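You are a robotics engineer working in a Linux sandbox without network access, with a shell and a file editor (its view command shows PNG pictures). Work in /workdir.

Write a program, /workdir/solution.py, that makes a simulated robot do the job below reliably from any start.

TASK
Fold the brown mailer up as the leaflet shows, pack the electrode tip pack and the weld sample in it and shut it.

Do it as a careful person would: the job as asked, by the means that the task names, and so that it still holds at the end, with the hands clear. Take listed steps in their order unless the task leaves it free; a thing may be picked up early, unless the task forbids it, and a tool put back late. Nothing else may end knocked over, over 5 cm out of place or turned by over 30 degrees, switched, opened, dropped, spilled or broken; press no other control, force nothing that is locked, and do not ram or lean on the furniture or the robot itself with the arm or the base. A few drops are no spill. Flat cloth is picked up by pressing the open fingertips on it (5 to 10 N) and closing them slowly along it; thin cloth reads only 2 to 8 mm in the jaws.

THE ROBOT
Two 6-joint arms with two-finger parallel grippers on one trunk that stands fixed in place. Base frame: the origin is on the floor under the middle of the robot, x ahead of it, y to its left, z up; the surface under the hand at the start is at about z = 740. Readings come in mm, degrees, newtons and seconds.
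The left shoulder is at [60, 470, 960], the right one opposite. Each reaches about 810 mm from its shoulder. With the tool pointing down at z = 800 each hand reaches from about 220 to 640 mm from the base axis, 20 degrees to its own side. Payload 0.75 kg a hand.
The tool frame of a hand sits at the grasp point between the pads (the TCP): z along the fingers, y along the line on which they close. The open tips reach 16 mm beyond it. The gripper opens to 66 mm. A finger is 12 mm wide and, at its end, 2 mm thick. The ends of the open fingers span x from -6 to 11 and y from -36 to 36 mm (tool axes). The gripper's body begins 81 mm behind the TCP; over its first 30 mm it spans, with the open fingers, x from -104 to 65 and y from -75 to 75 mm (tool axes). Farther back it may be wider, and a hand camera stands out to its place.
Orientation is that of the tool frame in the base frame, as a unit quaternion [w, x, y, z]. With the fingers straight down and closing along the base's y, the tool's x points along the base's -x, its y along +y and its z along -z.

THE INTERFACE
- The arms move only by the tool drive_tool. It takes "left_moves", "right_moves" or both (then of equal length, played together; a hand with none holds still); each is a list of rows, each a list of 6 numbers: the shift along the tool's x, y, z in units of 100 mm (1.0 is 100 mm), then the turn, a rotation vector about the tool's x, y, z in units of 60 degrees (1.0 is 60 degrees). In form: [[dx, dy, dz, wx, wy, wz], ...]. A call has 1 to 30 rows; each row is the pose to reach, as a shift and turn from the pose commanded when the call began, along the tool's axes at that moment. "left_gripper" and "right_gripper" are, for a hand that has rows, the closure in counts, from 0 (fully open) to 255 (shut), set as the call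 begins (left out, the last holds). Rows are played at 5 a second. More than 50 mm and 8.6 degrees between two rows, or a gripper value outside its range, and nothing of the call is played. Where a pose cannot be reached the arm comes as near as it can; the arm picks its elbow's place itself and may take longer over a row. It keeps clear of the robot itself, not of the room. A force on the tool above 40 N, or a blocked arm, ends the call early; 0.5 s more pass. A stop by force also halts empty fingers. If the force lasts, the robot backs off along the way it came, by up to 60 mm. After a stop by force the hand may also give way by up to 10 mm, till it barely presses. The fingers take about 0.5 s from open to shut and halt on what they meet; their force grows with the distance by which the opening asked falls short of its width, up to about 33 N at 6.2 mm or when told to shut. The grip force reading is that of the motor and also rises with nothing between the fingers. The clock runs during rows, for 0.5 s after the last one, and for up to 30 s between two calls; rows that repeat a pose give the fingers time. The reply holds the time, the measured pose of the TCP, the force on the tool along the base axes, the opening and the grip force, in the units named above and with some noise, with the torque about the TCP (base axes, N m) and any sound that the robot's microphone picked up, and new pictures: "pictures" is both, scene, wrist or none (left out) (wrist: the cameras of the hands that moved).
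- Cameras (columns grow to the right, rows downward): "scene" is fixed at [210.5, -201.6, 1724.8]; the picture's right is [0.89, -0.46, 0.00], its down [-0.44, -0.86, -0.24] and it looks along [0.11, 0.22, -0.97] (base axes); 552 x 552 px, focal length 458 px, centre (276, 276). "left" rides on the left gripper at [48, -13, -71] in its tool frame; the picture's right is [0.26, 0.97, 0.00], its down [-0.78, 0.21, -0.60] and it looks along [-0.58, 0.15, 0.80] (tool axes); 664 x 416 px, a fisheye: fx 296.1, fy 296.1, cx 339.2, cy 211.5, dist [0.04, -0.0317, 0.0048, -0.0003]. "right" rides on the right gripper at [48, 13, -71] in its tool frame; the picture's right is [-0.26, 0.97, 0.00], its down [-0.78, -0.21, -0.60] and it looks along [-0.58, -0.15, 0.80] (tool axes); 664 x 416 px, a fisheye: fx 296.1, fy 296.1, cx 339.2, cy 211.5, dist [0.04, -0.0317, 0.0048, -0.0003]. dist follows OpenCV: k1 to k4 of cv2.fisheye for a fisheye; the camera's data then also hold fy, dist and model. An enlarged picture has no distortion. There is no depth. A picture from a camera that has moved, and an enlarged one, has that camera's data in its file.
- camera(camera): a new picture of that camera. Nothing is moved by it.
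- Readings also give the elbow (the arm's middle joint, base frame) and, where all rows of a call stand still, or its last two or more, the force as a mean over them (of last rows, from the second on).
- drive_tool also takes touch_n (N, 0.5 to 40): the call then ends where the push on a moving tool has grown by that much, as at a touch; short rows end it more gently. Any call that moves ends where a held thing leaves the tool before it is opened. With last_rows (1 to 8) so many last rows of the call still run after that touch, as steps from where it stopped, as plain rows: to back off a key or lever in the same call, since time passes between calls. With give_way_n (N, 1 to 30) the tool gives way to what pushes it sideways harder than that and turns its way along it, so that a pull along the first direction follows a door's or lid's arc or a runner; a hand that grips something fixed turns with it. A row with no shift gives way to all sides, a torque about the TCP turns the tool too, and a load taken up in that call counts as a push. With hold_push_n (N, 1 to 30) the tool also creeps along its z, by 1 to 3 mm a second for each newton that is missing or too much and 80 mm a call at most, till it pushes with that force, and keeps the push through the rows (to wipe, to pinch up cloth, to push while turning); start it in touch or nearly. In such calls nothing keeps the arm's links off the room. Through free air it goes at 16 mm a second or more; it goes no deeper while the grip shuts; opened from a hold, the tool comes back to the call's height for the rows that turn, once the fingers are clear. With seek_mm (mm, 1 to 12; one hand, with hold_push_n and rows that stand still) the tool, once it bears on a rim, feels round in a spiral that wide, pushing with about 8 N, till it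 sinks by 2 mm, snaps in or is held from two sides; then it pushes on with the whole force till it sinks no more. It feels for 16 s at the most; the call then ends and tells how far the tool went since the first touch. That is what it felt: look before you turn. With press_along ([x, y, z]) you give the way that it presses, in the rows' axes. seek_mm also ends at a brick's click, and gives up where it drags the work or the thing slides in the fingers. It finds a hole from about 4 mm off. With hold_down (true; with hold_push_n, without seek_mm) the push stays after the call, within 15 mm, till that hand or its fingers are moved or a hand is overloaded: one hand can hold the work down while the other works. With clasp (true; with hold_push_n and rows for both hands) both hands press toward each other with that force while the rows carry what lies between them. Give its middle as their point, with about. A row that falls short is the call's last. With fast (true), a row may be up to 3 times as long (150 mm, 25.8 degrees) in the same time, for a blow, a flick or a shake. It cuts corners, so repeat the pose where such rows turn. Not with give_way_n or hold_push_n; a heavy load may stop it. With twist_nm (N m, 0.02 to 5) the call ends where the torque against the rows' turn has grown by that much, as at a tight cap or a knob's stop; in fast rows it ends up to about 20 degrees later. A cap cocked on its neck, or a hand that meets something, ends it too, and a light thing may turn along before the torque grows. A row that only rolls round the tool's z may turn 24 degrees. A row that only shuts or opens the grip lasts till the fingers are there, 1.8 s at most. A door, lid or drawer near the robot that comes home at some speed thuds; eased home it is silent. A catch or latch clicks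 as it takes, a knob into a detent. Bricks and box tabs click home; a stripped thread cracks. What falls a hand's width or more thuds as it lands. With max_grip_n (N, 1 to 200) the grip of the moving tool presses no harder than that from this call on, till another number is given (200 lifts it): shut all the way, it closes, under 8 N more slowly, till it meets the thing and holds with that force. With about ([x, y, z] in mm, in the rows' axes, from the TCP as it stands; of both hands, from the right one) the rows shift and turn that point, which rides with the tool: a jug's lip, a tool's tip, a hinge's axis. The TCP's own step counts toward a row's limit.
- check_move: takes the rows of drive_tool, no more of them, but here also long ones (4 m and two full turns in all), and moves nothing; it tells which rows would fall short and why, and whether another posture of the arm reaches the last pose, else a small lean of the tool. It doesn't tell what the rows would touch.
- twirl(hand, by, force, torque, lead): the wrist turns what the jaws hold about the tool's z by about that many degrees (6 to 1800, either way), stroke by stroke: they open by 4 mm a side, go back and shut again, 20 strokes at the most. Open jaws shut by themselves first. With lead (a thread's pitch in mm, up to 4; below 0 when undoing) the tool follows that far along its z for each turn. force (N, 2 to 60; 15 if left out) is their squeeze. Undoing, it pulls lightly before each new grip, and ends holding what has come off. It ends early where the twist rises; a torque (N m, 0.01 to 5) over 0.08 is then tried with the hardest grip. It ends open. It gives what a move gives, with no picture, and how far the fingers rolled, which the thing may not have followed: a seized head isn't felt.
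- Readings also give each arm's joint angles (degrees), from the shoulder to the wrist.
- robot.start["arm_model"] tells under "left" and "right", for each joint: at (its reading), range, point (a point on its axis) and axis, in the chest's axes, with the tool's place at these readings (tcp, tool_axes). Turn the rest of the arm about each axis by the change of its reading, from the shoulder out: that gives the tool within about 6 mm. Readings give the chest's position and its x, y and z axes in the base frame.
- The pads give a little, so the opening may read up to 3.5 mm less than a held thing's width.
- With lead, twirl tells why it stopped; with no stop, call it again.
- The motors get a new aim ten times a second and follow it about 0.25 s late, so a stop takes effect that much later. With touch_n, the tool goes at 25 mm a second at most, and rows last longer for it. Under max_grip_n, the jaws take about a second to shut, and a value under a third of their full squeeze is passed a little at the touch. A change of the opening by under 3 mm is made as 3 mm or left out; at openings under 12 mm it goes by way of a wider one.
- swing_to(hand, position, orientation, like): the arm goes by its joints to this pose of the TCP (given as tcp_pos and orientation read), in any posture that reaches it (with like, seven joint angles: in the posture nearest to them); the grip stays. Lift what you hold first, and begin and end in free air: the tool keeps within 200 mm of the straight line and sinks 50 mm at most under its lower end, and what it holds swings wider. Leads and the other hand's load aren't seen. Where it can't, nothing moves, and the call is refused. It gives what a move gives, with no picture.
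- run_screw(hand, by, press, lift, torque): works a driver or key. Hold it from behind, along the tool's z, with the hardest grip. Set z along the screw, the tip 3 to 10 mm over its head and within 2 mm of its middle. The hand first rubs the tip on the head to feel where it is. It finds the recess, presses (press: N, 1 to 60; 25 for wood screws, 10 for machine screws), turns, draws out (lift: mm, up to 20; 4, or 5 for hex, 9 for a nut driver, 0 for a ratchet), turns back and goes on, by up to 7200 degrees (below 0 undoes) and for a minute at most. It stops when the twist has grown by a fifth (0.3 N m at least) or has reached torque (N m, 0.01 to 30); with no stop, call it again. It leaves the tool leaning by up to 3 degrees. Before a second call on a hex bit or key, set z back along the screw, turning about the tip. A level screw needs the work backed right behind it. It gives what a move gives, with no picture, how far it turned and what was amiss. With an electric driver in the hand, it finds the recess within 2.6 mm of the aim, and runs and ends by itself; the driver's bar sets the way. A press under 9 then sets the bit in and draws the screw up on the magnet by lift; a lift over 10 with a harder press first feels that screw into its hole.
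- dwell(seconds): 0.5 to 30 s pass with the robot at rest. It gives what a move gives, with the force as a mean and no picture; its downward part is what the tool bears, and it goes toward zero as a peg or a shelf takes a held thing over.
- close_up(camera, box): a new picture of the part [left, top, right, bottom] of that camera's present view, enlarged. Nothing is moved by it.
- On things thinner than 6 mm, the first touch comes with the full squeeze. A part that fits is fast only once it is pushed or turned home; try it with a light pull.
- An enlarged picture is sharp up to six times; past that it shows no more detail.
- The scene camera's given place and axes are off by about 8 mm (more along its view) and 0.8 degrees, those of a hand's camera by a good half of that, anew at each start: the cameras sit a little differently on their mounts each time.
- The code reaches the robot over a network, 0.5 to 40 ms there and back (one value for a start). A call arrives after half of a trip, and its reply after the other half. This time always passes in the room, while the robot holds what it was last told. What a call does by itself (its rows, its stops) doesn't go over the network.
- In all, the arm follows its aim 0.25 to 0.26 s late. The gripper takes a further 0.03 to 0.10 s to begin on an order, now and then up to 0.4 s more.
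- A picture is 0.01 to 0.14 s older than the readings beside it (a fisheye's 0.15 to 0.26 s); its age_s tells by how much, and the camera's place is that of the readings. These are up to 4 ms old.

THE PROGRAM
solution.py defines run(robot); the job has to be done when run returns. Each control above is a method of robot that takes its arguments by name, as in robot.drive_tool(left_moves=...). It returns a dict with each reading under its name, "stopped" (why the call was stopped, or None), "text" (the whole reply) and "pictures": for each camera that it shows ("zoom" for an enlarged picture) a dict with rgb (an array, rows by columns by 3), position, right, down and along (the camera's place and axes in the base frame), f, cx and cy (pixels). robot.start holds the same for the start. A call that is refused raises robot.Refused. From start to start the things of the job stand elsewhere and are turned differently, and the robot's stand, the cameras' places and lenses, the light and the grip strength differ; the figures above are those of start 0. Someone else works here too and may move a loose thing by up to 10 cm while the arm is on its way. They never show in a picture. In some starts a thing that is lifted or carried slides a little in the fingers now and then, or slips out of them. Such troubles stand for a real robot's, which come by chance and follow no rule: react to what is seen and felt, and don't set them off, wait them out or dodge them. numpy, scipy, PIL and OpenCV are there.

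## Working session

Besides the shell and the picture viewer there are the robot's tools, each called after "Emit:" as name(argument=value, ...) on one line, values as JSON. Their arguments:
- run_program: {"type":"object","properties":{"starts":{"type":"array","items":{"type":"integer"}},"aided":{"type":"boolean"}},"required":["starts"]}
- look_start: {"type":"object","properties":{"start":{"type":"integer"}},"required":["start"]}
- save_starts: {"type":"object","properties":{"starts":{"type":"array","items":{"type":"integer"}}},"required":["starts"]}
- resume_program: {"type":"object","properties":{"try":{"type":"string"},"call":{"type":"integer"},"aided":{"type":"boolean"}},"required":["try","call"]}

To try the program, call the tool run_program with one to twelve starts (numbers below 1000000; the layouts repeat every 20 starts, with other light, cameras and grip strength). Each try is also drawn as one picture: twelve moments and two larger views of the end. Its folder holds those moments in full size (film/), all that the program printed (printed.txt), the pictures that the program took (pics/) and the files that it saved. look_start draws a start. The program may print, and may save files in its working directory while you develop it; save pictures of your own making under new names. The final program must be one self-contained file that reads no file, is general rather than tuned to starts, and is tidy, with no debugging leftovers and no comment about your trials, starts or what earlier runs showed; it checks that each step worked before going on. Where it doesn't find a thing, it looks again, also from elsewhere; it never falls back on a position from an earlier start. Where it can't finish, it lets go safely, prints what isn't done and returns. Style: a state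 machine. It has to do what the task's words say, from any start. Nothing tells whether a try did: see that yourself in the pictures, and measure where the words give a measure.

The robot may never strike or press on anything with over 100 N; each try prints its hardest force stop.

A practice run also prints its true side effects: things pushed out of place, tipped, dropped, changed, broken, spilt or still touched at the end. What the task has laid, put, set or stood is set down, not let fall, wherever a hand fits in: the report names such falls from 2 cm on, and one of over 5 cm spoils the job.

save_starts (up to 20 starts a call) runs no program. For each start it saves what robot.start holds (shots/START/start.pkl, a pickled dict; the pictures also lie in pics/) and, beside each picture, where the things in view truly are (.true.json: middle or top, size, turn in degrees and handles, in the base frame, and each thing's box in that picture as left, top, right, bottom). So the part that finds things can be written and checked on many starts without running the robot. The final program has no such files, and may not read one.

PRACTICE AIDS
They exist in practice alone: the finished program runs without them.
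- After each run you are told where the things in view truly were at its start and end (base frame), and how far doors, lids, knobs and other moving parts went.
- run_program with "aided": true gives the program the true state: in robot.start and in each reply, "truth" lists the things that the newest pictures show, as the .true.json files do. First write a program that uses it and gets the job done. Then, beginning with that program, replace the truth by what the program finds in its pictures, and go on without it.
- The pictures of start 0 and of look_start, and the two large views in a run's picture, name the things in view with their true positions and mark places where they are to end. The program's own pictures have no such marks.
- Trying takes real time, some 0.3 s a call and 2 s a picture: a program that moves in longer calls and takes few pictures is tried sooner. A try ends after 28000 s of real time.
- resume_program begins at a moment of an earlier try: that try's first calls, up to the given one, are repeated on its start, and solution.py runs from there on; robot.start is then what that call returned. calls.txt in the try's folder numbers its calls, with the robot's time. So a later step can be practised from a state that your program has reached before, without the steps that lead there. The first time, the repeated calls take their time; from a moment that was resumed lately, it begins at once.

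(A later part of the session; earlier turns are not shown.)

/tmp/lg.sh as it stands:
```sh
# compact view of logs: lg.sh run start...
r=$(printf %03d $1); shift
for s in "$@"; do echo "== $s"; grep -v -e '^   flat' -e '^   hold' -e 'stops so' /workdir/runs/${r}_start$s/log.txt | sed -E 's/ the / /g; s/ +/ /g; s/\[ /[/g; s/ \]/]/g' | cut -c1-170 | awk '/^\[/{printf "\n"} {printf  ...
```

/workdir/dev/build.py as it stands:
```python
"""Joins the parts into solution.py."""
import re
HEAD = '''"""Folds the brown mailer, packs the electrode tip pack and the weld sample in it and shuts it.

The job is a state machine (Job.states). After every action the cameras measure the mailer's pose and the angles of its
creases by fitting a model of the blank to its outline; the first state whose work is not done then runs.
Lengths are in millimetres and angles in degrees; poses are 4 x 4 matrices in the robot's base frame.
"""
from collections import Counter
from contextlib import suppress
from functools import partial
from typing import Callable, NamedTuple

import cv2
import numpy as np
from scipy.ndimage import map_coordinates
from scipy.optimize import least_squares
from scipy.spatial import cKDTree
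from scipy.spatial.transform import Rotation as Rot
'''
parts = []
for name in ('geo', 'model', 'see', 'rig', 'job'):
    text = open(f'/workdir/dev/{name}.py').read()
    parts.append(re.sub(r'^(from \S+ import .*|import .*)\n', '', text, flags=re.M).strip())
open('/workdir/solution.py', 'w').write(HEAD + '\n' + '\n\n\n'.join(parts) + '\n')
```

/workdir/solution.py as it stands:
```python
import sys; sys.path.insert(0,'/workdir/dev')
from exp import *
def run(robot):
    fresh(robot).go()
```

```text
see the mailer
fold the left ears
see the mailer
fold the right ears
see the mailer
lock the right side wall
see the mailer
lock the left side wall
see the mailer
fold the left wing
see the mailer
fold the right wing
see the mailer
fold the tuck flap
see the mailer
pack the electrode tip pack
see the mailer
pack the weld sample
see the mailer
shut the lid
see the mailer
done: the mailer is folded, packed and shut
runs:

start 37: the program ran to its end; ended at 852 s after 541 calls; force stops 0; side effects: none; picture: runs/070_start37/film.png
truly, at the start (base frame, mm): brown mailer middle [346.0, -14.0, 741.0], turned 38.0 degrees; electrode tip pack middle [290.0, -347.0, 748.0], turned 172.0 degrees; brown mailer inside top [344.0, -11.0, 743.0], turned 38.0 degrees; weld sample middle [359.0, 239.0, 748.0], turned -53.0 degrees; brown mailer right back ear middle [379.0, 106.0, 741.0], turned to 0.0 degrees (shut 90.0, open 0.0); brown mailer back wall middle [300.0, 46.0, 741.0], turned to -0.0 degrees (shut 90.0, open 0.0); brown mailer right lid wing middle [327.0, 161.0, 741.0], turned to 0.0 degrees (shut 90.0, open 0.0); brown mailer lid middle [254.0, 104.0, 741.0], turned to -0.0 degrees (shut 90.0, open 0.0); brown mailer right outer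 wall middle [435.0, 56.0, 741.0], turned to -0.0 degrees (shut 90.0, open 0.0); brown mailer right wall top middle [460.0, 76.0, 741.0], turned to -0.0 degrees (shut 90.0, open 0.0); brown mailer right inner wall middle [485.0, 95.0, 741.0], turned to -0.0 degrees (shut 90.0, open 0.0); brown mailer left back ear middle [222.0, -18.0, 741.0], turned to 0.0 degrees (shut 90.0, open 0.0); brown mailer right front ear middle [471.0, -10.0, 741.0], turned to -0.0 degrees (shut 90.0, open 0.0); brown mailer front wall middle [393.0, -73.0, 741.0], turned to 0.0 degrees (shut 90.0, open 0.0); brown mailer tuck flap middle [211.0, 159.0, 741.0], turned to -0.0 degrees (shut 90.0, open 0.0); brown mailer left lid wing middle [181.0, 46.0, 741.0], turned to 0.0 degrees (shut 90.0, open 0.0)
truly, at the end (base frame, mm): brown mailer middle [379.0, 0.0, 741.0], turned -88.0 degrees; brown mailer right wall top middle [381.0, -80.0, 800.0], turned to 80.0 degrees (shut 90.0, open 0.0); brown mailer left wall top middle [376.0, 80.0, 800.0], turned to 81.4 degrees (shut 90.0, open 0.0); brown mailer right outer wall middle [381.0, -83.0, 771.0], turned to 89.6 degrees (shut 90.0, open 0.0); brown mailer left outer wall middle [376.0, 84.0, 771.0], turned to 89.6 degrees (shut 90.0, open 0.0); brown mailer right inner wall middle [381.0, -76.0, 773.0], turned to 99.2 degrees (shut 90.0, open 0.0); brown mailer right lid wing middle [383.0, -70.0, 777.0], turned to 93.8 degrees (shut 90.0, open 0.0); brown mailer left inner wall middle [376.0, 76.0, 772.0], turned to 97.8 degrees (shut 90.0, open 0.0); brown mailer left lid wing middle [378.0, 70.0, 777.0], turned to 94.9 degrees (shut 90.0, open 0.0); brown mailer lid middle [379.0, 0.0, 797.0], turned to 91.5 degrees (shut 90.0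, open 0.0); brown mailer front wall middle [332.0, -1.0, 770.0], turned to 89.2 degrees (shut 90.0, open 0.0); brown mailer tuck flap middle [335.0, -1.0, 770.0], turned to 88.0 degrees (shut 90.0, open 0.0); brown mailer back wall middle [425.0, 1.0, 771.0], turned to 91.2 degrees (shut 90.0, open 0.0)
truly, parts that move: brown mailer right back ear turns from 90 (shut) to 0 (open) degrees: 0 at the start, -33 to 172 on the way, 89.4 at the end; brown mailer back wall turns from 90 (shut) to 0 (open) degrees: -0 at the start, -0 to 149.4 on the way, 91.2 at the end; brown mailer right lid wing turns from 90 (shut) to 0 (open) degrees: 0 at the start, 0 to 172 on the way, 93.8 at the end; brown mailer lid turns from 90 (shut) to 0 (open) degrees: -0 at the start, -71 to 91.5 on the way, 91.5 at the end; brown mailer right outer wall turns from 90 (shut) to 0 (open) degrees: -0 at the start, -2.1 to 90.6 on the way, 89.6 at the end; brown mailer right wall top turns from 90 (shut) to 0 (open) degrees: -0 at the start, -0 to 95.3 on the way, 80 at the end; brown mailer right inner wall turns from 90 (shut) to 0 (open) degrees: -0 at the start, -0 to 111.8 on the way, 99.2 at the end; brown mailer left back ear turns from 90 (shut) to 0 (open) degrees: 0 at the start, -33 to 172 on the way, 89.6 at the end
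calibrate the cameras
put the weld sample aside
put the electrode tip pack aside
see the mailer
turn the blank sideways
see the mailer
raise the front wall
see the mailer
raise the back wall
see the mailer
turn the front to the robot
see the mailer
fold the left ears
see the mailer
fold the right ears
see the mailer
lock the right side wall
see the mailer
lock the left side wall
see the mailer
fold the left wing
see the mailer
fold the right wing
see the mailer
fold the tuck flap
see the mailer
pack the electrode tip pack
see the mailer
pack the weld sample
see the mailer
shut the lid
see the mailer
done: the mailer is folded, packed and shut
runs:

start 29: the program ran to its end; ended at 895 s after 571 calls; force stops 0; side effects: none; picture: runs/070_start29/film.png
truly, at the start (base frame, mm): brown mailer middle [415.0, -40.0, 741.0], turned 49.0 degrees; electrode tip pack middle [441.0, -331.0, 748.0], turned -23.0 degrees; brown mailer inside top [412.0, -38.0, 743.0], turned 49.0 degrees; weld sample middle [364.0, 338.0, 748.0], turned 158.0 degrees; brown mailer left front ear middle [406.0, -164.0, 741.0], turned to -0.0 degrees (shut 90.0, open 0.0); brown mailer left wall top middle [320.0, -150.0, 741.0], turned to -0.0 degrees (shut 90.0, open 0.0); brown mailer left outer wall middle [342.0, -126.0, 741.0], turned to -0.0 degrees (shut 90.0, open 0.0); brown mailer left inner wall middle [300.0, -174.0, 741.0], turned to -0.0 degrees (shut 90.0, open 0.0); brown mailer right lid wing middle [363.0, 127.0, 741.0], turned to 0.0 degrees (shut 90.0, open 0.0); brown mailer lid middle [302.0, 57.0, 741.0], turned to -0.0 degrees (shut 90.0, open 0.0); brown mailer right back ear middle [424.0, 84.0, 741.0], turned to 0.0 degrees (shut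 90.0, open 0.0); brown mailer back wall middle [358.0, 9.0, 741.0], turned to -0.0 degrees (shut 90.0, open 0.0); brown mailer tuck flap middle [249.0, 103.0, 741.0], turned to -0.0 degrees (shut 90.0, open 0.0); brown mailer left back ear middle [294.0, -68.0, 741.0], turned to 0.0 degrees (shut 90.0, open 0.0); brown mailer front wall middle [472.0, -89.0, 741.0], turned to 0.0 degrees (shut 90.0, open 0.0); brown mailer left lid wing middle [241.0, -13.0, 741.0], turned to 0.0 degrees (shut 90.0, open 0.0)
truly, at the end (base frame, mm): brown mailer middle [373.0, -1.0, 741.0], turned -91.0 degrees; brown mailer left wall top middle [374.0, 79.0, 800.0], turned to 81.2 degrees (shut 90.0, open 0.0); brown mailer right wall top middle [372.0, -81.0, 800.0], turned to 78.1 degrees (shut 90.0, open 0.0); brown mailer left outer wall middle [374.0, 82.0, 771.0], turned to 89.6 degrees (shut 90.0, open 0.0); brown mailer right outer wall middle [372.0, -84.0, 771.0], turned to 89.6 degrees (shut 90.0, open 0.0); brown mailer left inner wall middle [373.0, 75.0, 772.0], turned to 98.0 degrees (shut 90.0, open 0.0); brown mailer left lid wing middle [375.0, 69.0, 777.0], turned to 94.1 degrees (shut 90.0, open 0.0); brown mailer right inner wall middle [372.0, -77.0, 773.0], turned to 101.0 degrees (shut 90.0, open 0.0); brown mailer right lid wing middle [374.0, -72.0, 777.0], turned to 94.2 degrees (shut 90.0, open 0.0); brown mailer lid middle [373.0, -1.0, 797.0], turned to 91.5 degrees (shut 90.0, open 0.0); brown mailer tuck flap middle [329.0, -1.0, 770.0], turned to 88.0 degrees (shut 90.0, open 0.0); brown mailer front wall middle [326.0, -1.0, 770.0], turned to 89.2 degrees (shut 90.0, open 0.0); brown mailer back wall middle [419.0, -1.0, 771.0], turned to 91.2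 degrees (shut 90.0, open 0.0)
truly, parts that move: brown mailer left front ear turns from 90 (shut) to 0 (open) degrees: -0 at the start, -8.6 to 172 on the way, 89.8 at the end; brown mailer left wall top turns from 90 (shut) to 0 (open) degrees: -0 at the start, -1.2 to 99.1 on the way, 81.2 at the end; brown mailer left outer wall turns from 90 (shut) to 0 (open) degrees: -0 at the start, -0 to 90.6 on the way, 89.6 at the end; brown mailer left inner wall turns from 90 (shut) to 0 (open) degrees: -0 at the start, -0.5 to 111.6 on the way, 98 at the end; brown mailer right lid wing turns from 90 (shut) to 0 (open) degrees: 0 at the start, 0 to 172 on the way, 94.2 at the end; brown mailer lid turns from 90 (shut) to 0 (open) degrees: -0 at the start, -71.1 to 91.5 on the way, 91.5 at the end; brown mailer right back ear turns from 90 (shut) to 0 (open) degrees: 0 at the start, -28.1 to 172 on the way, 89.4 at the end; brown mailer back wall turns from 90 (shut) to 0 (open) degrees: -0 at the start, -0 to 148.4 on the way, 91.2 at the end
calibrate the cameras
put the weld sample aside
put the electrode tip pack aside
see the mailer
turn the blank sideways
see the mailer
turn the blank sideways
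see the mailer
turn the blank sideways
see the mailer
raise the front wall
see the mailer
raise the back wall
see the mailer
turn the front to the robot
see the mailer
fold the left ears
see the mailer
fold the right ears
see the mailer
lock the right side wall
see the mailer
lock the left side wall
see the mailer
fold the left wing
see the mailer
fold the right wing
see the mailer
fold the tuck flap
see the mailer
pack the electrode tip pack
see the mailer
pack the weld sample
see the mailer
shut the lid
see the mailer
done: the mailer is folded, packed and shut
runs: turn the blank sideways=3;
```

```bash
cd /workdir; python3 dev/build.py; wc solution.py; ls; bash /tmp/lg.sh 70 41 23 | cut -c1-220 | tail -150
```

```text
 1411  8878 68764 solution.py
dev
old
pics
runs
shots
solution.py
solution_v1.py
start0
view
== 41

[0 0s] calibrate camerasgauge (335,-43,-93) [0.2 1.1] [0.5 0.5 -0.6 -1.2 0.3 0.5] [-0.5 0.3 -0.2 0.3 1. 2.9]
[63 78s] put weld sample aside survey elec (313,-289,159) err [2.5 1.2] 1 weld (483,194,116) err [-2.4 0.8] -2 pick weld 1 o23.7 [-2.4 -0.4]
[88 106s] put electrode tip pack aside pick elec 1 o49.5 [-2.8 -0.] see[106] 3 (335,-42,-93) err [-0.2 0.1] -0.0
[106 126s] turn blank sideways see[124] 3 (358,-49,-8) err [-0.3 0.] 0.0
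[124 154s] raise front wall see[131] 2 (360,-50,-8) err [-0.4 -0.6] -0.0 see[172] 3 (360,-48,-7) err [-0.4 -0.1] -0.5 base=7 front=85/85 back=7/7
[172 248s] raise back wall see[179] 2 (360,-48,-7) err [-0.3 0.4] -0.0 back=8/7 see[204] 3 (358,-55,-4) err [-0. 0.2] -0.1 base=-1 back=88/89 bearL=2/-14
[204 357s] turn front to robot see[220] 3 (380,1,-90) err [0.3 0.4] -0.2
[220 381s] fold left ears see[229] 2 (379,-4,-89) err [0.5 -0.6] -0.1 see[253] 3 (381,-1,-90) err [-0.4 -0.1] 0.1 fearL=92/93 bearL=98/94
[253 430s] fold right ears see[262] 2 (379,2,-90) err [0.3 0.1] 0.0 see[286] 3 (383,1,-89) err [-0.2 -0.1] -0.0 fearR=93/94 bearR=98/94
[286 479s] lock right side wall see[295] 2 (380,3,-90) err [0.7 0.3] -0.0 ? 319 heard: click TROUBLE 319 a move was cut short: stopped in row 3 (right hand): force on tool passed its limit at 40 N (the readings are from 
[332 548s] lock left side wall see[341] 2 (381,-2,-89) err [0.6 0.1] -0.1 ? 362 heard: click see[377] 3 (380,-0,-90) err [0.8 -0.3] 0.3 outerL=90/90 topL=82/80 innerL=97/100
[377 618s] fold left wing see[386] 2 (380,-2,-90) err [0.8 0.3] 0.3 see[404] 3 (382,-1,-90) err [0.4 -0.2] 0.1 wingL=95/94
[404 656s] fold right wing see[413] 2 (379,3,-90) err [0.5 1.] -0.1 see[431] 3 (380,3,-90) err [0.6 0.7] 0.1 wingR=94/94
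[431 693s] fold tuck flap see[440] 2 (381,1,-90) err [-0.1 0.6] 0.3 see[460] 3 (379,6,-90) err [0.1 0.1] 0.1 lid=-38/-38 tuck=50/50
[460 729s] pack electrode tip pack pick elec 1 o49.5 [0.5 2.7] see[482] 3 (380,7,-90) err [0.1 -0.3] 0.4 wingR=95/94 wingL=95/94
[482 761s] pack weld sample pick weld 1 o23.5 [-2.4 -1.6] see[504] 3 (380,7,-90) err [0.1 -0.2] 0.4 wingR=95/94 wingL=95/94
[504 793s] shut lid see[511] 2 (381,7,-90) err [0.4 0.7] 0.2 see[533] 3 (381,7,-90) err [1. 0.4] 0.2 lid=91/92 tuck=88/88
== 23

[0 0s] calibrate camerasgauge (334,-27,-11) [-1.7 0.7] [-0. -0.2 0.5 -1.1 0.8 -1.9] [-1. -0.2 0.3 3.9 -0.3 -3.1]
[63 79s] put weld sample aside survey elec (293,-228,71) err [1.4 2.3] -0 weld (387,259,13) err [-1.7 1.3] -1 pick weld 1 o23.5 [-1.7 1.3]
[88 108s] put electrode tip pack aside pick elec 1 o49.6 [1.4 2.3] see[106] 3 (334,-27,-11) err [-0.1 -0.2] -0.0
[106 127s] turn blank sideways see[123] 3 (347,-55,-1) err [-0.1 0.2] 0.0
[123 147s] raise front wall see[130] 2 (347,-56,-1) err [-0.2 -0.1] 0.1 see[171] 3 (347,-52,0) err [-0.7 -0.3] -0.4 base=7 front=83/83 back=7/7
[171 241s] raise back wall see[178] 2 (347,-53,0) err [-0.5 -0.8] -0.1 back=7/7 see[203] 3 (346,-60,3) err [-1.2 -0.4] -0.1 base=-0 back=88/89
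[203 351s] turn front to robot see[219] 3 (381,-0,-90) err [0.2 -0.7] -0.1
[219 375s] fold left ears see[228] 2 (379,-3,-89) err [0.2 -0.9] -0.3 see[252] 3 (380,-2,-90) err [-0.2 -0.] -0.1 fearL=95/94 bearL=94/95
[252 424s] fold right ears see[261] 2 (381,4,-90) err [-0.3 -0.3] 0.0 see[285] 3 (382,3,-89) err [0.2 -0.6] -0.0 fearR=96/94 bearR=98/94
[285 473s] lock right side wall see[294] 2 (381,2,-89) err [-0.2 -0.5] -0.1 ? 316 heard: click see[331] 3 (382,3,-89) err [0. -0.3] -0.0 outerR=91/90 topR=82/78 innerR=97/101
[331 541s] lock left side wall see[340] 2 (381,-2,-89) err [0.4 -1.] 0.4 ? 361 heard: click see[376] 3 (380,-1,-91) err [-0.4 -0.5] -0.0 outerL=91/90 topL=82/80 innerL=97/100
[376 610s] fold left wing see[385] 2 (380,-1,-89) err [0. -0.6] 0.4 see[403] 3 (381,-1,-90) err [0.3 -0.5] -0.4 wingL=95/95
[403 647s] fold right wing see[412] 2 (380,1,-90) err [0.1 -0.6] -0.4 see[430] 3 (382,2,-89) err [-0.7 -1.] 0.3 wingR=96/94
[430 684s] fold tuck flap see[439] 2 (381,1,-90) err [-0.8 -0.6] -0.4 see[459] 3 (381,3,-90) err [-0.7 -0.4] 0.4 lid=-37/-38 tuck=50/50
[459 720s] pack electrode tip pack pick elec 1 o49.6 [-0.5 -1.7] see[481] 3 (380,3,-90) err [-0.3 -0.7] -0.4 wingR=95/94 wingL=97/95
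[481 753s] pack weld sample pick weld 1 o23.5 [-0.6 -5.7] TROUBLE 492 a move was cut short: stopped in row 18 (left hand): held thing left tool; commanded pose is now measured one see[504] 3 (380,3,-90) err [-0.4 -0.7] -
[504 785s] pack weld sample survey see[532] 3 (380,3,-90) err [-0.3 -0.8] -0.5 wingR=95/94 wingL=97/95
[532 809s] shut lid see[539] 2 (380,2,-90) err [-0.4 -0.9] -0.3 see[561] 3 (379,2,-90) err [0.1 -0.4] 0.4 lid=91/92 tuck=88/88
```

```bash
cd /workdir; ls runs | tail -15; sed -n '/^\[481/,/^\[532/p' runs/070_start23/printed.txt | cut -c1-300 | head -40; sed -n '480,535p' runs/070_start23/calls.txt | cut -c1-200; ls runs/070_start23
```

```text
067_start25
068_start16
069_start19
070_start20
070_start22
070_start23
070_start25
070_start29
070_start32
070_start37
070_start39
070_start41
070_start44
070_start50
070_start53
480 752.8 s camera
481 752.8 s close_up
482 755.3 s swing_to
483 756.9 s swing_to
484 756.9 s check_move
485 757.9 s dwell
486 758.0 s camera
487 758.0 s close_up
488 759.4 s drive_tool
489 760.9 s drive_tool
490 762.8 s drive_tool
491 767.2 s drive_tool
492 771.8 s drive_tool
493 773.1 s drive_tool
494 775.6 s drive_tool
495 776.7 s drive_tool
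496 779.2 s drive_tool
497 780.7 s swing_to
498 781.8 s drive_tool
499 782.8 s dwell
500 782.8 s camera
501 784.4 s swing_to
502 785.4 s dwell
503 785.4 s camera
504 785.4 s close_up
505 788.3 s swing_to
506 789.3 s dwell
507 789.4 s camera
508 791.3 s swing_to
509 792.3 s dwell
510 792.3 s camera
511 792.4 s camera
512 793.9 s swing_to
513 794.9 s dwell
514 795.0 s camera
515 796.5 s swing_to
516 797.5 s dwell
517 797.5 s camera
518 797.6 s camera
519 799.1 s swing_to
520 800.1 s dwell
521 800.1 s camera
522 801.4 s swing_to
523 802.4 s dwell
524 802.4 s camera
525 802.5 s camera
526 804.8 s swing_to
527 805.8 s dwell
528 805.8 s camera
529 807.9 s swing_to
530 808.9 s dwell
531 808.9 s camera
532 808.9 s close_up
533 811.2 s swing_to
534 812.5 s drive_tool
535 814.2 s drive_tool
0.pkl
106.pkl
114.pkl
123.pkl
162.pkl
171.pkl
194.pkl
203.pkl
211.pkl
219.pkl
243.pkl
252.pkl
276.pkl
285.pkl
322.pkl
331.pkl
367.pkl
376.pkl
394.pkl
403.pkl
421.pkl
430.pkl
450.pkl
459.pkl
473.pkl
481.pkl
496.pkl
504.pkl
525.pkl
532.pkl
552.pkl
63.pkl
88.pkl
99.pkl
calls.txt
film
film.png
log.txt
looks.pkl
pics
printed.txt
solution.py
start.pkl
```

```bash
cd /workdir; sed -n 1,520p solution.py
```

```text
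"""Folds the brown mailer, packs the electrode tip pack and the weld sample in it and shuts it.

The job is a state machine (Job.states). After every action the cameras measure the mailer's pose and the angles of its
creases by fitting a model of the blank to its outline; the first state whose work is not done then runs.
Lengths are in millimetres and angles in degrees; poses are 4 x 4 matrices in the robot's base frame.
"""
from collections import Counter
from contextlib import suppress
from functools import partial
from typing import Callable, NamedTuple

import cv2
import numpy as np
from scipy.ndimage import map_coordinates
from scipy.optimize import least_squares
from scipy.spatial import cKDTree
from scipy.spatial.transform import Rotation as Rot

# ---------------------------------------------------------------- geometry

TABLE = 740.0


def unit(v):
    v = np.asarray(v, float)
    return v / np.linalg.norm(v)


def rot(axis, degrees):
    x, y, z = unit(axis)
    K = np.array([[0, -z, y], [z, 0, -x], [-y, x, 0]])
    a = np.radians(degrees)
    return np.eye(3) + np.sin(a) * K + (1 - np.cos(a)) * K @ K


def pose(R=None, p=(0, 0, 0)):
    T = np.eye(4)
    if R is not None:
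        T[:3, :3] = R
    T[:3, 3] = p
    return T


def inv(T):
    return pose(T[:3, :3].T, -T[:3, :3].T @ T[:3, 3])


def apply(T, P):
    return np.asarray(P, float) @ T[:3, :3].T + T[:3, 3]


def turn_about(point, axis, degrees):
    R = rot(axis, degrees)
    return pose(R, np.asarray(point, float) - R @ point)


def rotvec(R):
    return Rot.from_matrix(R).as_rotvec(degrees=True)


def from_rotvec(v):
    return Rot.from_rotvec(v, degrees=True).as_matrix()


def nudge(x):
    """The small motion with the rotation vector x[:3] and the shift x[3:]."""
    return pose(from_rotvec(x[:3]), x[3:])


def blend(A, B, s):
    R = A[:3, :3] @ from_rotvec(s * rotvec(A[:3, :3].T @ B[:3, :3]))
    return pose(R, A[:3, 3] + s * (B[:3, 3] - A[:3, 3]))


def between(A, B, n):
    """The n evenly spaced poses that lead from A to B."""
    return [blend(A, B, i / n) for i in range(1, n + 1)]


def gap(A, B):
    """The distance and the angle between two poses."""
    return np.linalg.norm(A[:3, 3] - B[:3, 3]), np.linalg.norm(rotvec(A[:3, :3].T @ B[:3, :3]))


def near(A, B, mm, degrees):
    return bool(np.all(np.array(gap(A, B)) < [mm, degrees]))


def count(A, B, mm, degrees):
    """How many steps of at most this size lead from A to B."""
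    return max(1, int(np.ceil(max(np.array(gap(A, B)) / [mm, degrees]) - 1e-3)))


def yaw_of(T):
    return np.degrees(np.arctan2(T[1, 0], T[0, 0]))


def wrap(angle, period=360):
    return (angle + period / 2) % period - period / 2


def flat(x, y, yaw, z=TABLE):
    """The pose of a thing that lies on the table."""
    return pose(rot([0, 0, 1], yaw), [x, y, z])


def raised(T, by):
    return pose(None, [0, 0, by]) @ T


def backed(T, by):
    return T @ pose(None, [0, 0, -by])


def polar(v, z, r, angle, behind=0.0):
    """The point at r from a crease (v, z) on a flap folded by angle from pointing outward, and behind its middle plane."""
    a = np.radians(angle)
    return v + r * np.cos(a) + behind * np.sin(a), z + r * np.sin(a) - behind * np.cos(a)


def ramp(x, *knots):
    """The value at x of the broken line through knots, which are given as x0, y0, x1, y1, ..."""
    return float(np.interp(x, knots[0::2], knots[1::2]))


# ---------------------------------------------------------------- the mailer

CARD = 2.6
HINGE_RANGES = {'base': (0, 35), 'front': (0, 130), 'back': (0, 130), 'lid': (-70, 95), 'outer': (0, 95)}


def blank():
    """The panels of the flat blank, each as its parent, a point on its crease, the crease's axis and its outline.

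    The origin is the middle of the base, and y points to the lid. The base itself may tilt about the back crease.
    """
    across = lambda half: half + [(-x, y) for x, y in reversed(half) if x]
    along = lambda half: half + [(x, -y) for x, y in reversed(half)]
    front = [(0, -93.3), (5.5, -94.8), (9.5, -98.8), (11, -104.3), (80.6, -104.3), (80.6, -46.5)]
    tuck = [(67.8, 194.1), (67.8, 223.5), (66.2, 232), (61.5, 239), (54.2, 243.6), (45.8, 245.2)]
    ear = [(80, 49.6), (118.6, 49.6), (122.6, 53.6), (122.6, 86.6), (97.6, 101.4), (80, 102.8)]
    wing = [(72, 107), (80.5, 108), (88.5, 111), (97, 116.3), (105, 123.6), (113, 133.4), (121.2, 145),
            (121.2, 170.2), (72, 187.2)]
    panels = {
        'base': (None, (0, 46.5), (-1, 0), across([(83.2, -46.5), (83.2, 46.5)])),
        'front': ('base', (0, -46.5), (-1, 0), across(front)),
        'back': ('base', (0, 46.5), (1, 0), across([(80.6, 46.5), (80.6, 104.7)])),
        'lid': ('back', (0, 104.5), (1, 0), across([(73, 104.5), (73, 194.3)])),
        'tuck': ('lid', (0, 194.1), (1, 0), across(tuck)),
    }
    for tag, s in (('R', 1), ('L', -1)):
        for name, parent, crease, outline in (
                ('fear', 'front', 79.9, [(x, -y) for x, y in ear]),
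                ('bear', 'back', 79.9, ear),
                ('wing', 'lid', 72, wing),
                ('outer', 'base', 83.2, along([(83.2, 46.6), (89, 47.9), (142.2, 47.9)])),
                ('top', 'outer' + tag, 141.3, along([(141.3, 43.9), (148.1, 43.6)])),
                ('inner', 'top' + tag, 148.1, along([(148.1, 43.6), (204.6, 40.8), (204.6, 9.6), (207.6, 8)]))):
            panels[name + tag] = (parent, (s * crease, 0), (0, -s), [(s * x, y) for x, y in outline])
    return panels


PANELS = blank()


def panel_frames(shape):
    """The motion of each panel from its place in the flat blank; a shape gives the angle of every crease."""
    frames = {}
    for name, (parent, at, axis, _) in PANELS.items():
        frames[name] = frames.get(parent, np.eye(4)) @ turn_about((*at, CARD / 2), (*axis, 0), shape.get(name, 0))
    return frames


# ---------------------------------------------------------------- seeing

# How far a camera may lie from its calibrated pose: degrees about its axes, then millimetres along them.
HAND_SLACK = np.repeat([0.3, 1.0], 3)
SCENE_SLACK = np.repeat([0.03, 0.3], 3)


def camera_pose(picture):
    axes = np.array([picture['right'], picture['down'], picture['along']]).T
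    return pose(Rot.from_matrix(axes).as_matrix(), picture['position'])


class View:
    """A picture, its lens, the camera's pose, and which of its pixels show card or bare table."""

    def __init__(self, picture, T, slack):
        self.rgb, self.T, self.slack = picture['rgb'], T, slack
        self.f = np.array([picture['f'], picture.get('fy', picture['f'])])
        self.c = np.array([picture['cx'], picture['cy']]) - 0.5
        self.k = picture['dist'] if picture.get('model') == 'fisheye' else None
        red, _, blue = cv2.split(cv2.GaussianBlur(self.rgb.astype('f4'), (0, 0), 0.8))
        self.warm = red - blue
        tint = self.warm / (red + blue + 10)
        bluish = (tint < -0.12) & (blue > 60)
        cast, level = (np.median(tint[bluish]) + 0.23, np.median(blue[bluish])) if bluish.sum() > 500 else (0, 150)
        self.tint = tint - np.clip(cast, -0.07, 0.07)
        self.card, self.table = self.tint > 0.13, (self.tint < -0.14) & (blue > 0.3 * level)
        self.evidence = self.card - 1.5 * self.table

    def project(self, P, T=None):
        Q = apply(inv(self.T if T is None else T), P)
        if self.k is None:
            return Q[..., :2] / np.maximum(Q[..., 2:], 1) * self.f + self.c
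        r = np.hypot(Q[..., 0], Q[..., 1]) + 1e-9
        t = np.minimum(np.arctan2(r, Q[..., 2]), 1.6)
        return Q[..., :2] * (t * np.polyval([*self.k[::-1], 1], t * t) / r)[..., None] * self.f + self.c

    def at(self, layer, P):
        return sample(layer, self.project(P))

    def silhouette(self, P, scale, T=None):
        """The mask, enlarged by scale, that the mailer covers when the points of its rims lie at P."""
        mask = np.zeros(np.round(np.array(self.card.shape) * scale).astype(int), np.uint8)
        corners = np.round(((self.project(P, T) + 0.5) * scale - 0.5) * 8).astype(np.int32)
        for loop in np.split(corners, RIM_LOOPS):
            cv2.fillPoly(mask, [loop], 1, shift=3)
        return mask

    def edges(self, P, along, T, reach):
        """For rim points on the silhouette: their indices, and the normal and place of the nearest step from card to table."""
        mask, uv = self.silhouette(P, 3, T), self.project(P, T)
        normal = (self.project(P + along, T) - uv)[:, ::-1] * [1, -1]
        normal /= np.linalg.norm(normal, axis=1, keepdims=True) + 1e-9
        free = [~np.any([sample(mask, (uv + side * d * normal) * 3 + 1) for d in (0.7, 2, 4, 7)], axis=0) for side in (1, -1)]
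        index = np.flatnonzero((free[0] != free[1]) & RIM_STRAIGHT)
        uv, normal = uv[index], normal[index] * np.where(free[0][index], 1, -1)[:, None]
        s = np.arange(-reach - 4, reach + 4.1, 0.5)
        line = uv[:, None] + normal[:, None] * s[:, None]
        warm = sample(self.warm, line, order=1)
        step = warm[:, 6:-10] - warm[:, 10:-6]
        strength = step * sample(self.card, line[:, :-16]) * sample(self.table, line[:, 16:]) * np.exp(-(s[8:-8] / reach) ** 2 / 2)
        best = np.clip(strength.argmax(1), 1, step.shape[1] - 2)
        a, b, c = (step[np.arange(len(best)), best + i] for i in (-1, 0, 1))
        shift = s[8:-8][best] + 0.5 * np.clip((a - c) / np.minimum(2 * (a - 2 * b + c), -1e-3), -1, 1)
        found = strength.max(1) > 6
        return index[found], normal[found], (uv + normal * shift[:, None])[found]


def sample(layer, uv, order=0):
    layer = layer.view(np.uint8) if layer.dtype == bool else layer
    return map_coordinates(layer, [uv[..., 1], uv[..., 0]], order=order)


def rims():
    """Points round both faces of every panel: place, direction, panel, whether it is no corner, and where the loops end."""
    rows, ends = [], []
    for i, (*_, outline) in enumerate(PANELS.values()):
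        outline = np.array(outline, float)
        for z in (0, CARD):
            for a, b in zip(outline, np.roll(outline, -1, 0)):
                n = max(2, int(np.linalg.norm(b - a) / 4))
                rows += [(*(a + (b - a) * k / n), z, *unit(b - a), 0, i, k > 0) for k in range(n)]
            ends.append(len(rows))
    rows = np.array(rows)
    return rows[:, :3], rows[:, 3:6], rows[:, 6].astype(int), rows[:, 7] > 0, ends[:-1]


RIM, RIM_ALONG, RIM_PANEL, RIM_STRAIGHT, RIM_LOOPS = rims()


def shrunk(by):
    """The rim points, drawn in toward the middles of their panels."""
    middles = np.array([[*np.mean(outline, axis=0), 0] for *_, outline in PANELS.values()])
    return RIM + by * (middles[RIM_PANEL] - RIM)


def rim_points(M, shape, points=RIM):
    frames = (M @ np.array(list(panel_frames(shape).values())))[RIM_PANEL]
    return np.einsum('nij,nj->ni', frames[:, :3, :3], points) + frames[:, :3, 3]


def refine(views, M, shape, hinges, reaches=(20, 12, 7, 4, 3), free_camera=False):
    """Fits the mailer's silhouette to the card's edges, by its pose and the hinges, each with its doubt, or by the camera's pose.

    Returns the pose, the shape, the cameras' poses, the number of edge points that agree and the fit's information matrix.
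    """
    n = 3 + len(hinges)
    spread = np.concatenate([[40, 40, 15], list(hinges.values()), *(view.slack for view in views)])
    if free_camera:
        spread = np.repeat([1e-3, 6, 30], 3)

    def unpack(x):
        return (M @ flat(*x[:3], 0), shape | {name: shape.get(name, 0) + d for name, d in zip(hinges, x[3:])},
                [view.T @ nudge(d) for view, d in zip(views, x[n:].reshape(-1, 6))])

    def misses(x, found):
        place, folds, cameras = unpack(x)
        P = rim_points(place, folds)
        return np.concatenate([((view.project(P[index], T) - target) * normal).sum(1)
                               for view, T, (index, normal, target) in zip(views, cameras, found)])

    x = np.zeros(len(spread))
    for reach in reaches:
        place, folds, cameras = unpack(x)
        P = rim_points(place, folds)
        along = rim_points(place, folds, RIM + RIM_ALONG) - P
        found = [view.edges(P, along, T, reach) for view, T in zip(views, cameras)]
        r = misses(x, found)
        J = np.column_stack([misses(x + 0.01 * e, found) - r for e in np.eye(len(x))]) / 0.01
        d = np.zeros(len(x))
        for _ in range(8):
            w = 0.4 / (1 + ((r + J @ d) / max(0.8, reach / 4)) ** 2) / max(1, reach / 4) ** 2
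            H = J.T @ (J * w[:, None]) + np.diag(spread ** -2.0)
            d = -np.linalg.solve(H, J.T @ (w * r) + x / spread ** 2)
        x += d
    return *unpack(x), int((np.abs(r + J @ d) < 1.5).sum()), H


def search(paint, points, weights, around, reach, turns, cell):
    """The pose near a guess at which weighted points gather the most of the evidence that paint gives for places in the room."""
    n = int(reach / cell)
    m = n + int(np.hypot(*points[:, :2].T).max() / cell) + 2
    grid = np.moveaxis(np.mgrid[-m:m + 1, -m:m + 1, :1], 0, -1)[:, :, 0] * cell + around[:3, 3]
    maps = {z: paint(grid + [0, 0, z]).astype('f4') for z in set(points[:, 2])}
    best = (-np.inf, around)
    for yaw in yaw_of(around) + np.array(turns):
        cells = np.round(points @ rot([0, 0, 1], yaw).T / cell).astype(int) + m - n
        score = sum(w * maps[z][i:i + 2 * n + 1, j:j + 2 * n + 1] for w, z, (i, j, _) in zip(weights.tolist(), points[:, 2], cells))
        score = cv2.blur(score, (3, 3))
        if score.max() > best[0]:
            i, j = np.unravel_index(score.argmax(), score.shape)
            best = (score.max(), flat(*grid[m - n + i, m - n + j, :2], yaw))
    return best


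def search_mailer(views, around, shape, reach, turns):
    points = rim_points(np.eye(4), shape, shrunk(0.15))[::7]
    points[:, 2] = np.round(points[:, 2] / 14) * 14
    paint = lambda P: sum(view.at(view.evidence, P) for view in views)
    return search(paint, points, np.full(len(points), 1 / len(points)), around, reach, turns, 5)[1]


def overlap(views, M, shape):
    """How much card, less bare table, the mailer's silhouette covers; and the worst share of bare table in it."""
    P, gain, bare = rim_points(M, shape), 0.0, 0.0
    for view in views:
        mask = view.silhouette(P, 1).view(bool)
        card, table = view.card[mask].sum(), view.table[mask].sum()
        gain += card - 1.5 * table - 0.1 * mask.sum()
        bare = max(bare, table / (card + table + 2000))
    return gain, bare


def card_points(M, shape):
    return np.vstack([rim_points(M, shape, shrunk(by))[::2] for by in (0, 0.25, 0.5, 0.75)])


def fit_mailer(views, M, shapes, doubtful, reach=120):
    """The pose and shape that explain the views best, from guessed shapes whose doubtful hinges may stand anyhow; or None.

    The wider the search, the more bare table may show within the silhouette.
    """
    fits = []
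    for guess in shapes:
        found = search_mailer(views, M, guess, reach, range(-reach // 4, reach // 4 + 1, 5))
        for place in [M] if near(found, M, 12, 6) else [M, found]:
            loose = {name: 3 for name, F in panel_frames(guess).items() if F[2, 2] < 0.999} | dict.fromkeys(doubtful, 8)
            place, shape = refine(views, place, guess, loose, reaches=(20, 12, 7))[:2]
            for name in doubtful:
                low, high = HINGE_RANGES.get(name.rstrip('LR'), (-30, 125))
                merit = lambda angle: overlap(views, place, shape | {name: angle})[0] - 1.5 * abs(angle - guess.get(name, 0))
                shape[name] = max([shape[name], *range(low, high + 1, 5)], key=merit)
            place, shape, _, agree, _ = refine(views, place, shape, loose, reaches=(10, 6, 4, 3))
            gain, bare = overlap(views, place, shape)
            if agree > 60 and bare < reach / 2000:
                fits.append((gain - 1.5 * sum(abs(shape[name] - guess[name]) for name in doubtful), place, shape))
    return max(fits, key=lambda fit: fit[0])[1:] if fits else None


def search_item(views, around, reach, taken, size=(95, 49)):
    """The fit and the pose of the oblong near a guess that no view shows as bare table, away from places that are taken."""
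    x, y = np.mgrid[-57.5:58:5, -35:36:5].reshape(2, -1)
    beyond = np.maximum(np.abs(x) - size[0] / 2, np.abs(y) - size[1] / 2)
    inside, outside = beyond < -2, beyond > 3
    points = np.c_[x, y, np.full(len(x), 4)][inside | outside]
    weights = (inside / inside.sum() - outside / outside.sum())[inside | outside]
    tree = cKDTree(taken[:, :2])

    def paint(P):
        free = np.any([view.at(view.table, P) for view in views], axis=0)
        return ~free & (tree.query(P[..., :2], distance_upper_bound=9)[0] > 9)

    rough = search(paint, points, weights, around, reach, range(0, 180, 8), 4)[1]
    return search(paint, points, weights, rough, 10, range(-8, 9), 1.25)


def item_points(item):
    return apply(item, np.mgrid[-50:51:5, -25:26:5, :1].reshape(3, -1).T)


def orange_share(views, item):
    P = apply(item, np.mgrid[-40:41:4, -20:21:2, 16:17].reshape(3, -1).T)
    return max(np.mean(view.at(view.tint, P) > 0.33) for view in views)


class Calibration:
    """Finds the arms' joint offsets and the cameras' true places from their pictures of the flat blank."""

    SPREAD = np.r_[60, 60, 20, [0.8] * 3, 8, 8, 14, ([1, 1, 1, 2.5, 2.5, 2.5] + [0.45] * 3 + [4.5, 4.5, 8]) * 2]

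    def __init__(self, rig, M):
        self.rig, self.guess, self.M = rig, M, M
        self.scene, self.mounts = rig.scene, {h: arm.mount for h, arm in rig.arm.items()}
        self.offsets = {h: arm.offset for h, arm in rig.arm.items()}
        self.x, self.sightings = np.zeros(len(self.SPREAD)), []

    def unpack(self, x):
        arms = {h: (self.offsets[h] + d[:6], self.mounts[h] @ nudge(d[6:])) for h, d in zip(self.mounts, x[9:].reshape(2, 12))}
        return self.guess @ flat(*x[:3], 0), self.scene @ nudge(x[3:9]), arms

    def misses(self, x):
        M, scene, arms = self.unpack(x)
        out = [x / self.SPREAD]
        for h, q, seen, weight in self.sightings:
            D = inv(M @ seen) @ (self.rig.arm[h].kin.fk(q + arms[h][0]) @ arms[h][1] if h else scene)
            out.append(weight @ np.r_[rotvec(D[:3, :3]), D[:3, 3]])
        return np.concatenate(out)

    def add(self, view, h=None):
        """Takes in a picture by a hand's camera or by the scene camera; tells whether it showed the blank well."""
        M = search_mailer([view], self.M, {}, 50, range(-9, 10, 3))
        _, _, (T,), agree, H = refine([view], M, {}, {}, reaches=(25, 15, 10, 6, 4, 3, 3), free_camera=True)
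        view.T = T
        if agree < 60 or overlap([view], M, {})[1] > 0.04:
            return False
        weight = np.linalg.cholesky(np.linalg.inv(np.linalg.inv(H[3:, 3:]) + np.diag(view.slack ** 2))).T
        self.sightings.append((h, h and self.rig.arm[h].q.copy(), inv(M) @ T, weight))
        self.x = least_squares(self.misses, self.x, x_scale=self.SPREAD, loss='soft_l1', f_scale=2, ftol=1e-5).x
        self.M, self.rig.scene, arms = self.unpack(self.x)
        for side, arm in self.rig.arm.items():
            arm.offset, arm.mount = arms[side]
        return True


# ---------------------------------------------------------------- arms

SIDES = {'left': 1, 'right': -1}
TIP = 16.0
OPEN = 66.0


class Trouble(Exception):
    """A step did not do what it should."""


class OutOfReach(Trouble):
    """An arm cannot follow the way that was planned for it."""


class Slipped(Trouble):
    """What the jaws held has left them."""


def read_pose(reply, side):
    R = Rot.from_quat(reply[side + '_orientation'], scalar_first=True).as_matrix()
    return pose(R, reply[side + '_tcp_pos'])


def rows_to(start, poses):
    """Poses as the robot's rows, which count from the pose that was commanded last."""
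    return [np.r_[D[:3, 3] / 100, rotvec(D[:3, :3]) / 60].tolist() for D in inv(start) @ np.array(poses)]


class Kin:
    """The kinematics of an arm, over the six of its listed joints that move."""

    USED = [0, 1, 3, 4, 5, 6]

    def __init__(self, start, side):
        model = start['arm_model'][side]
        chest = pose(np.array(start['chest axes']).T, start['chest position'])
        self.at = np.array(model['at'])[self.USED]
        self.range = np.array(model['range'])[self.USED]
        self.point = apply(chest, np.array(model['point'])[self.USED])
        self.axis = np.array([unit(a) for a in np.array(model['axis'])[self.USED]]) @ chest[:3, :3].T
        self.home = chest @ pose(Rot.from_matrix(np.array(model['tool_axes']).T).as_matrix(), model['tcp'])

    def chain(self, q):
        """The tool's pose, and a point and the axis of every joint."""
        T, points, axes = np.eye(4), [], []
        for point, axis, angle in zip(self.point, self.axis, np.asarray(q) - self.at):
            points.append(T[:3, :3] @ point + T[:3, 3])
            axes.append(T[:3, :3] @ axis)
            T = T @ turn_about(point, axis, angle)
        return T @ self.home, np.array(points), np.array(axes)

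    def fk(self, q):
        return self.chain(q)[0]

    def jac(self, q):
        T, points, axes = self.chain(q)
        return T, np.vstack([np.radians(np.cross(axes, T[:3, 3] - points)).T, axes.T])

    def ik(self, T, q):
        """The joint angles near q that put the tool at T, and the error that is left."""
        q, weight = np.array(q, float), np.repeat([1.0, 3.0], 3)
        for _ in range(60):
            now, J = self.jac(q)
            error = np.r_[T[:3, 3] - now[:3, 3], rotvec(T[:3, :3] @ now[:3, :3].T)] * weight
            if np.linalg.norm(error) < 0.02:
                break
            J = J * weight[:, None]
            step = np.linalg.solve(J.T @ J + 1e-3 * np.eye(6), J.T @ error)
            q = np.clip(q + step * min(1, 20 / np.abs(step).max()), *self.range.T)
        return q, np.linalg.norm(error)


class Arm:
    """One arm: its calibrated kinematics and the command that its soft joints follow."""

    STIFFNESS = np.array([2.5, 4.6, 4.2, 0.7, 2.0, 0.3])
    SAG = np.array([0, 1.2, 0.42, 0, 0.1, 0])
    PLAY = np.array([0.2, 1.12, 0.6, 0.35, 0.28, 0.35])
    REVERSAL = np.array([0.06, 0.1, 0.1, 0.3, 0.3, 0.3])
    WRISTS = [(q4, q5, q6) for q4, q5 in ((0, 60), (90, 40), (-90, 40), (0, -40), (90, -40), (-90, -40))
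              for q6 in (-130, 0, 130)]
```

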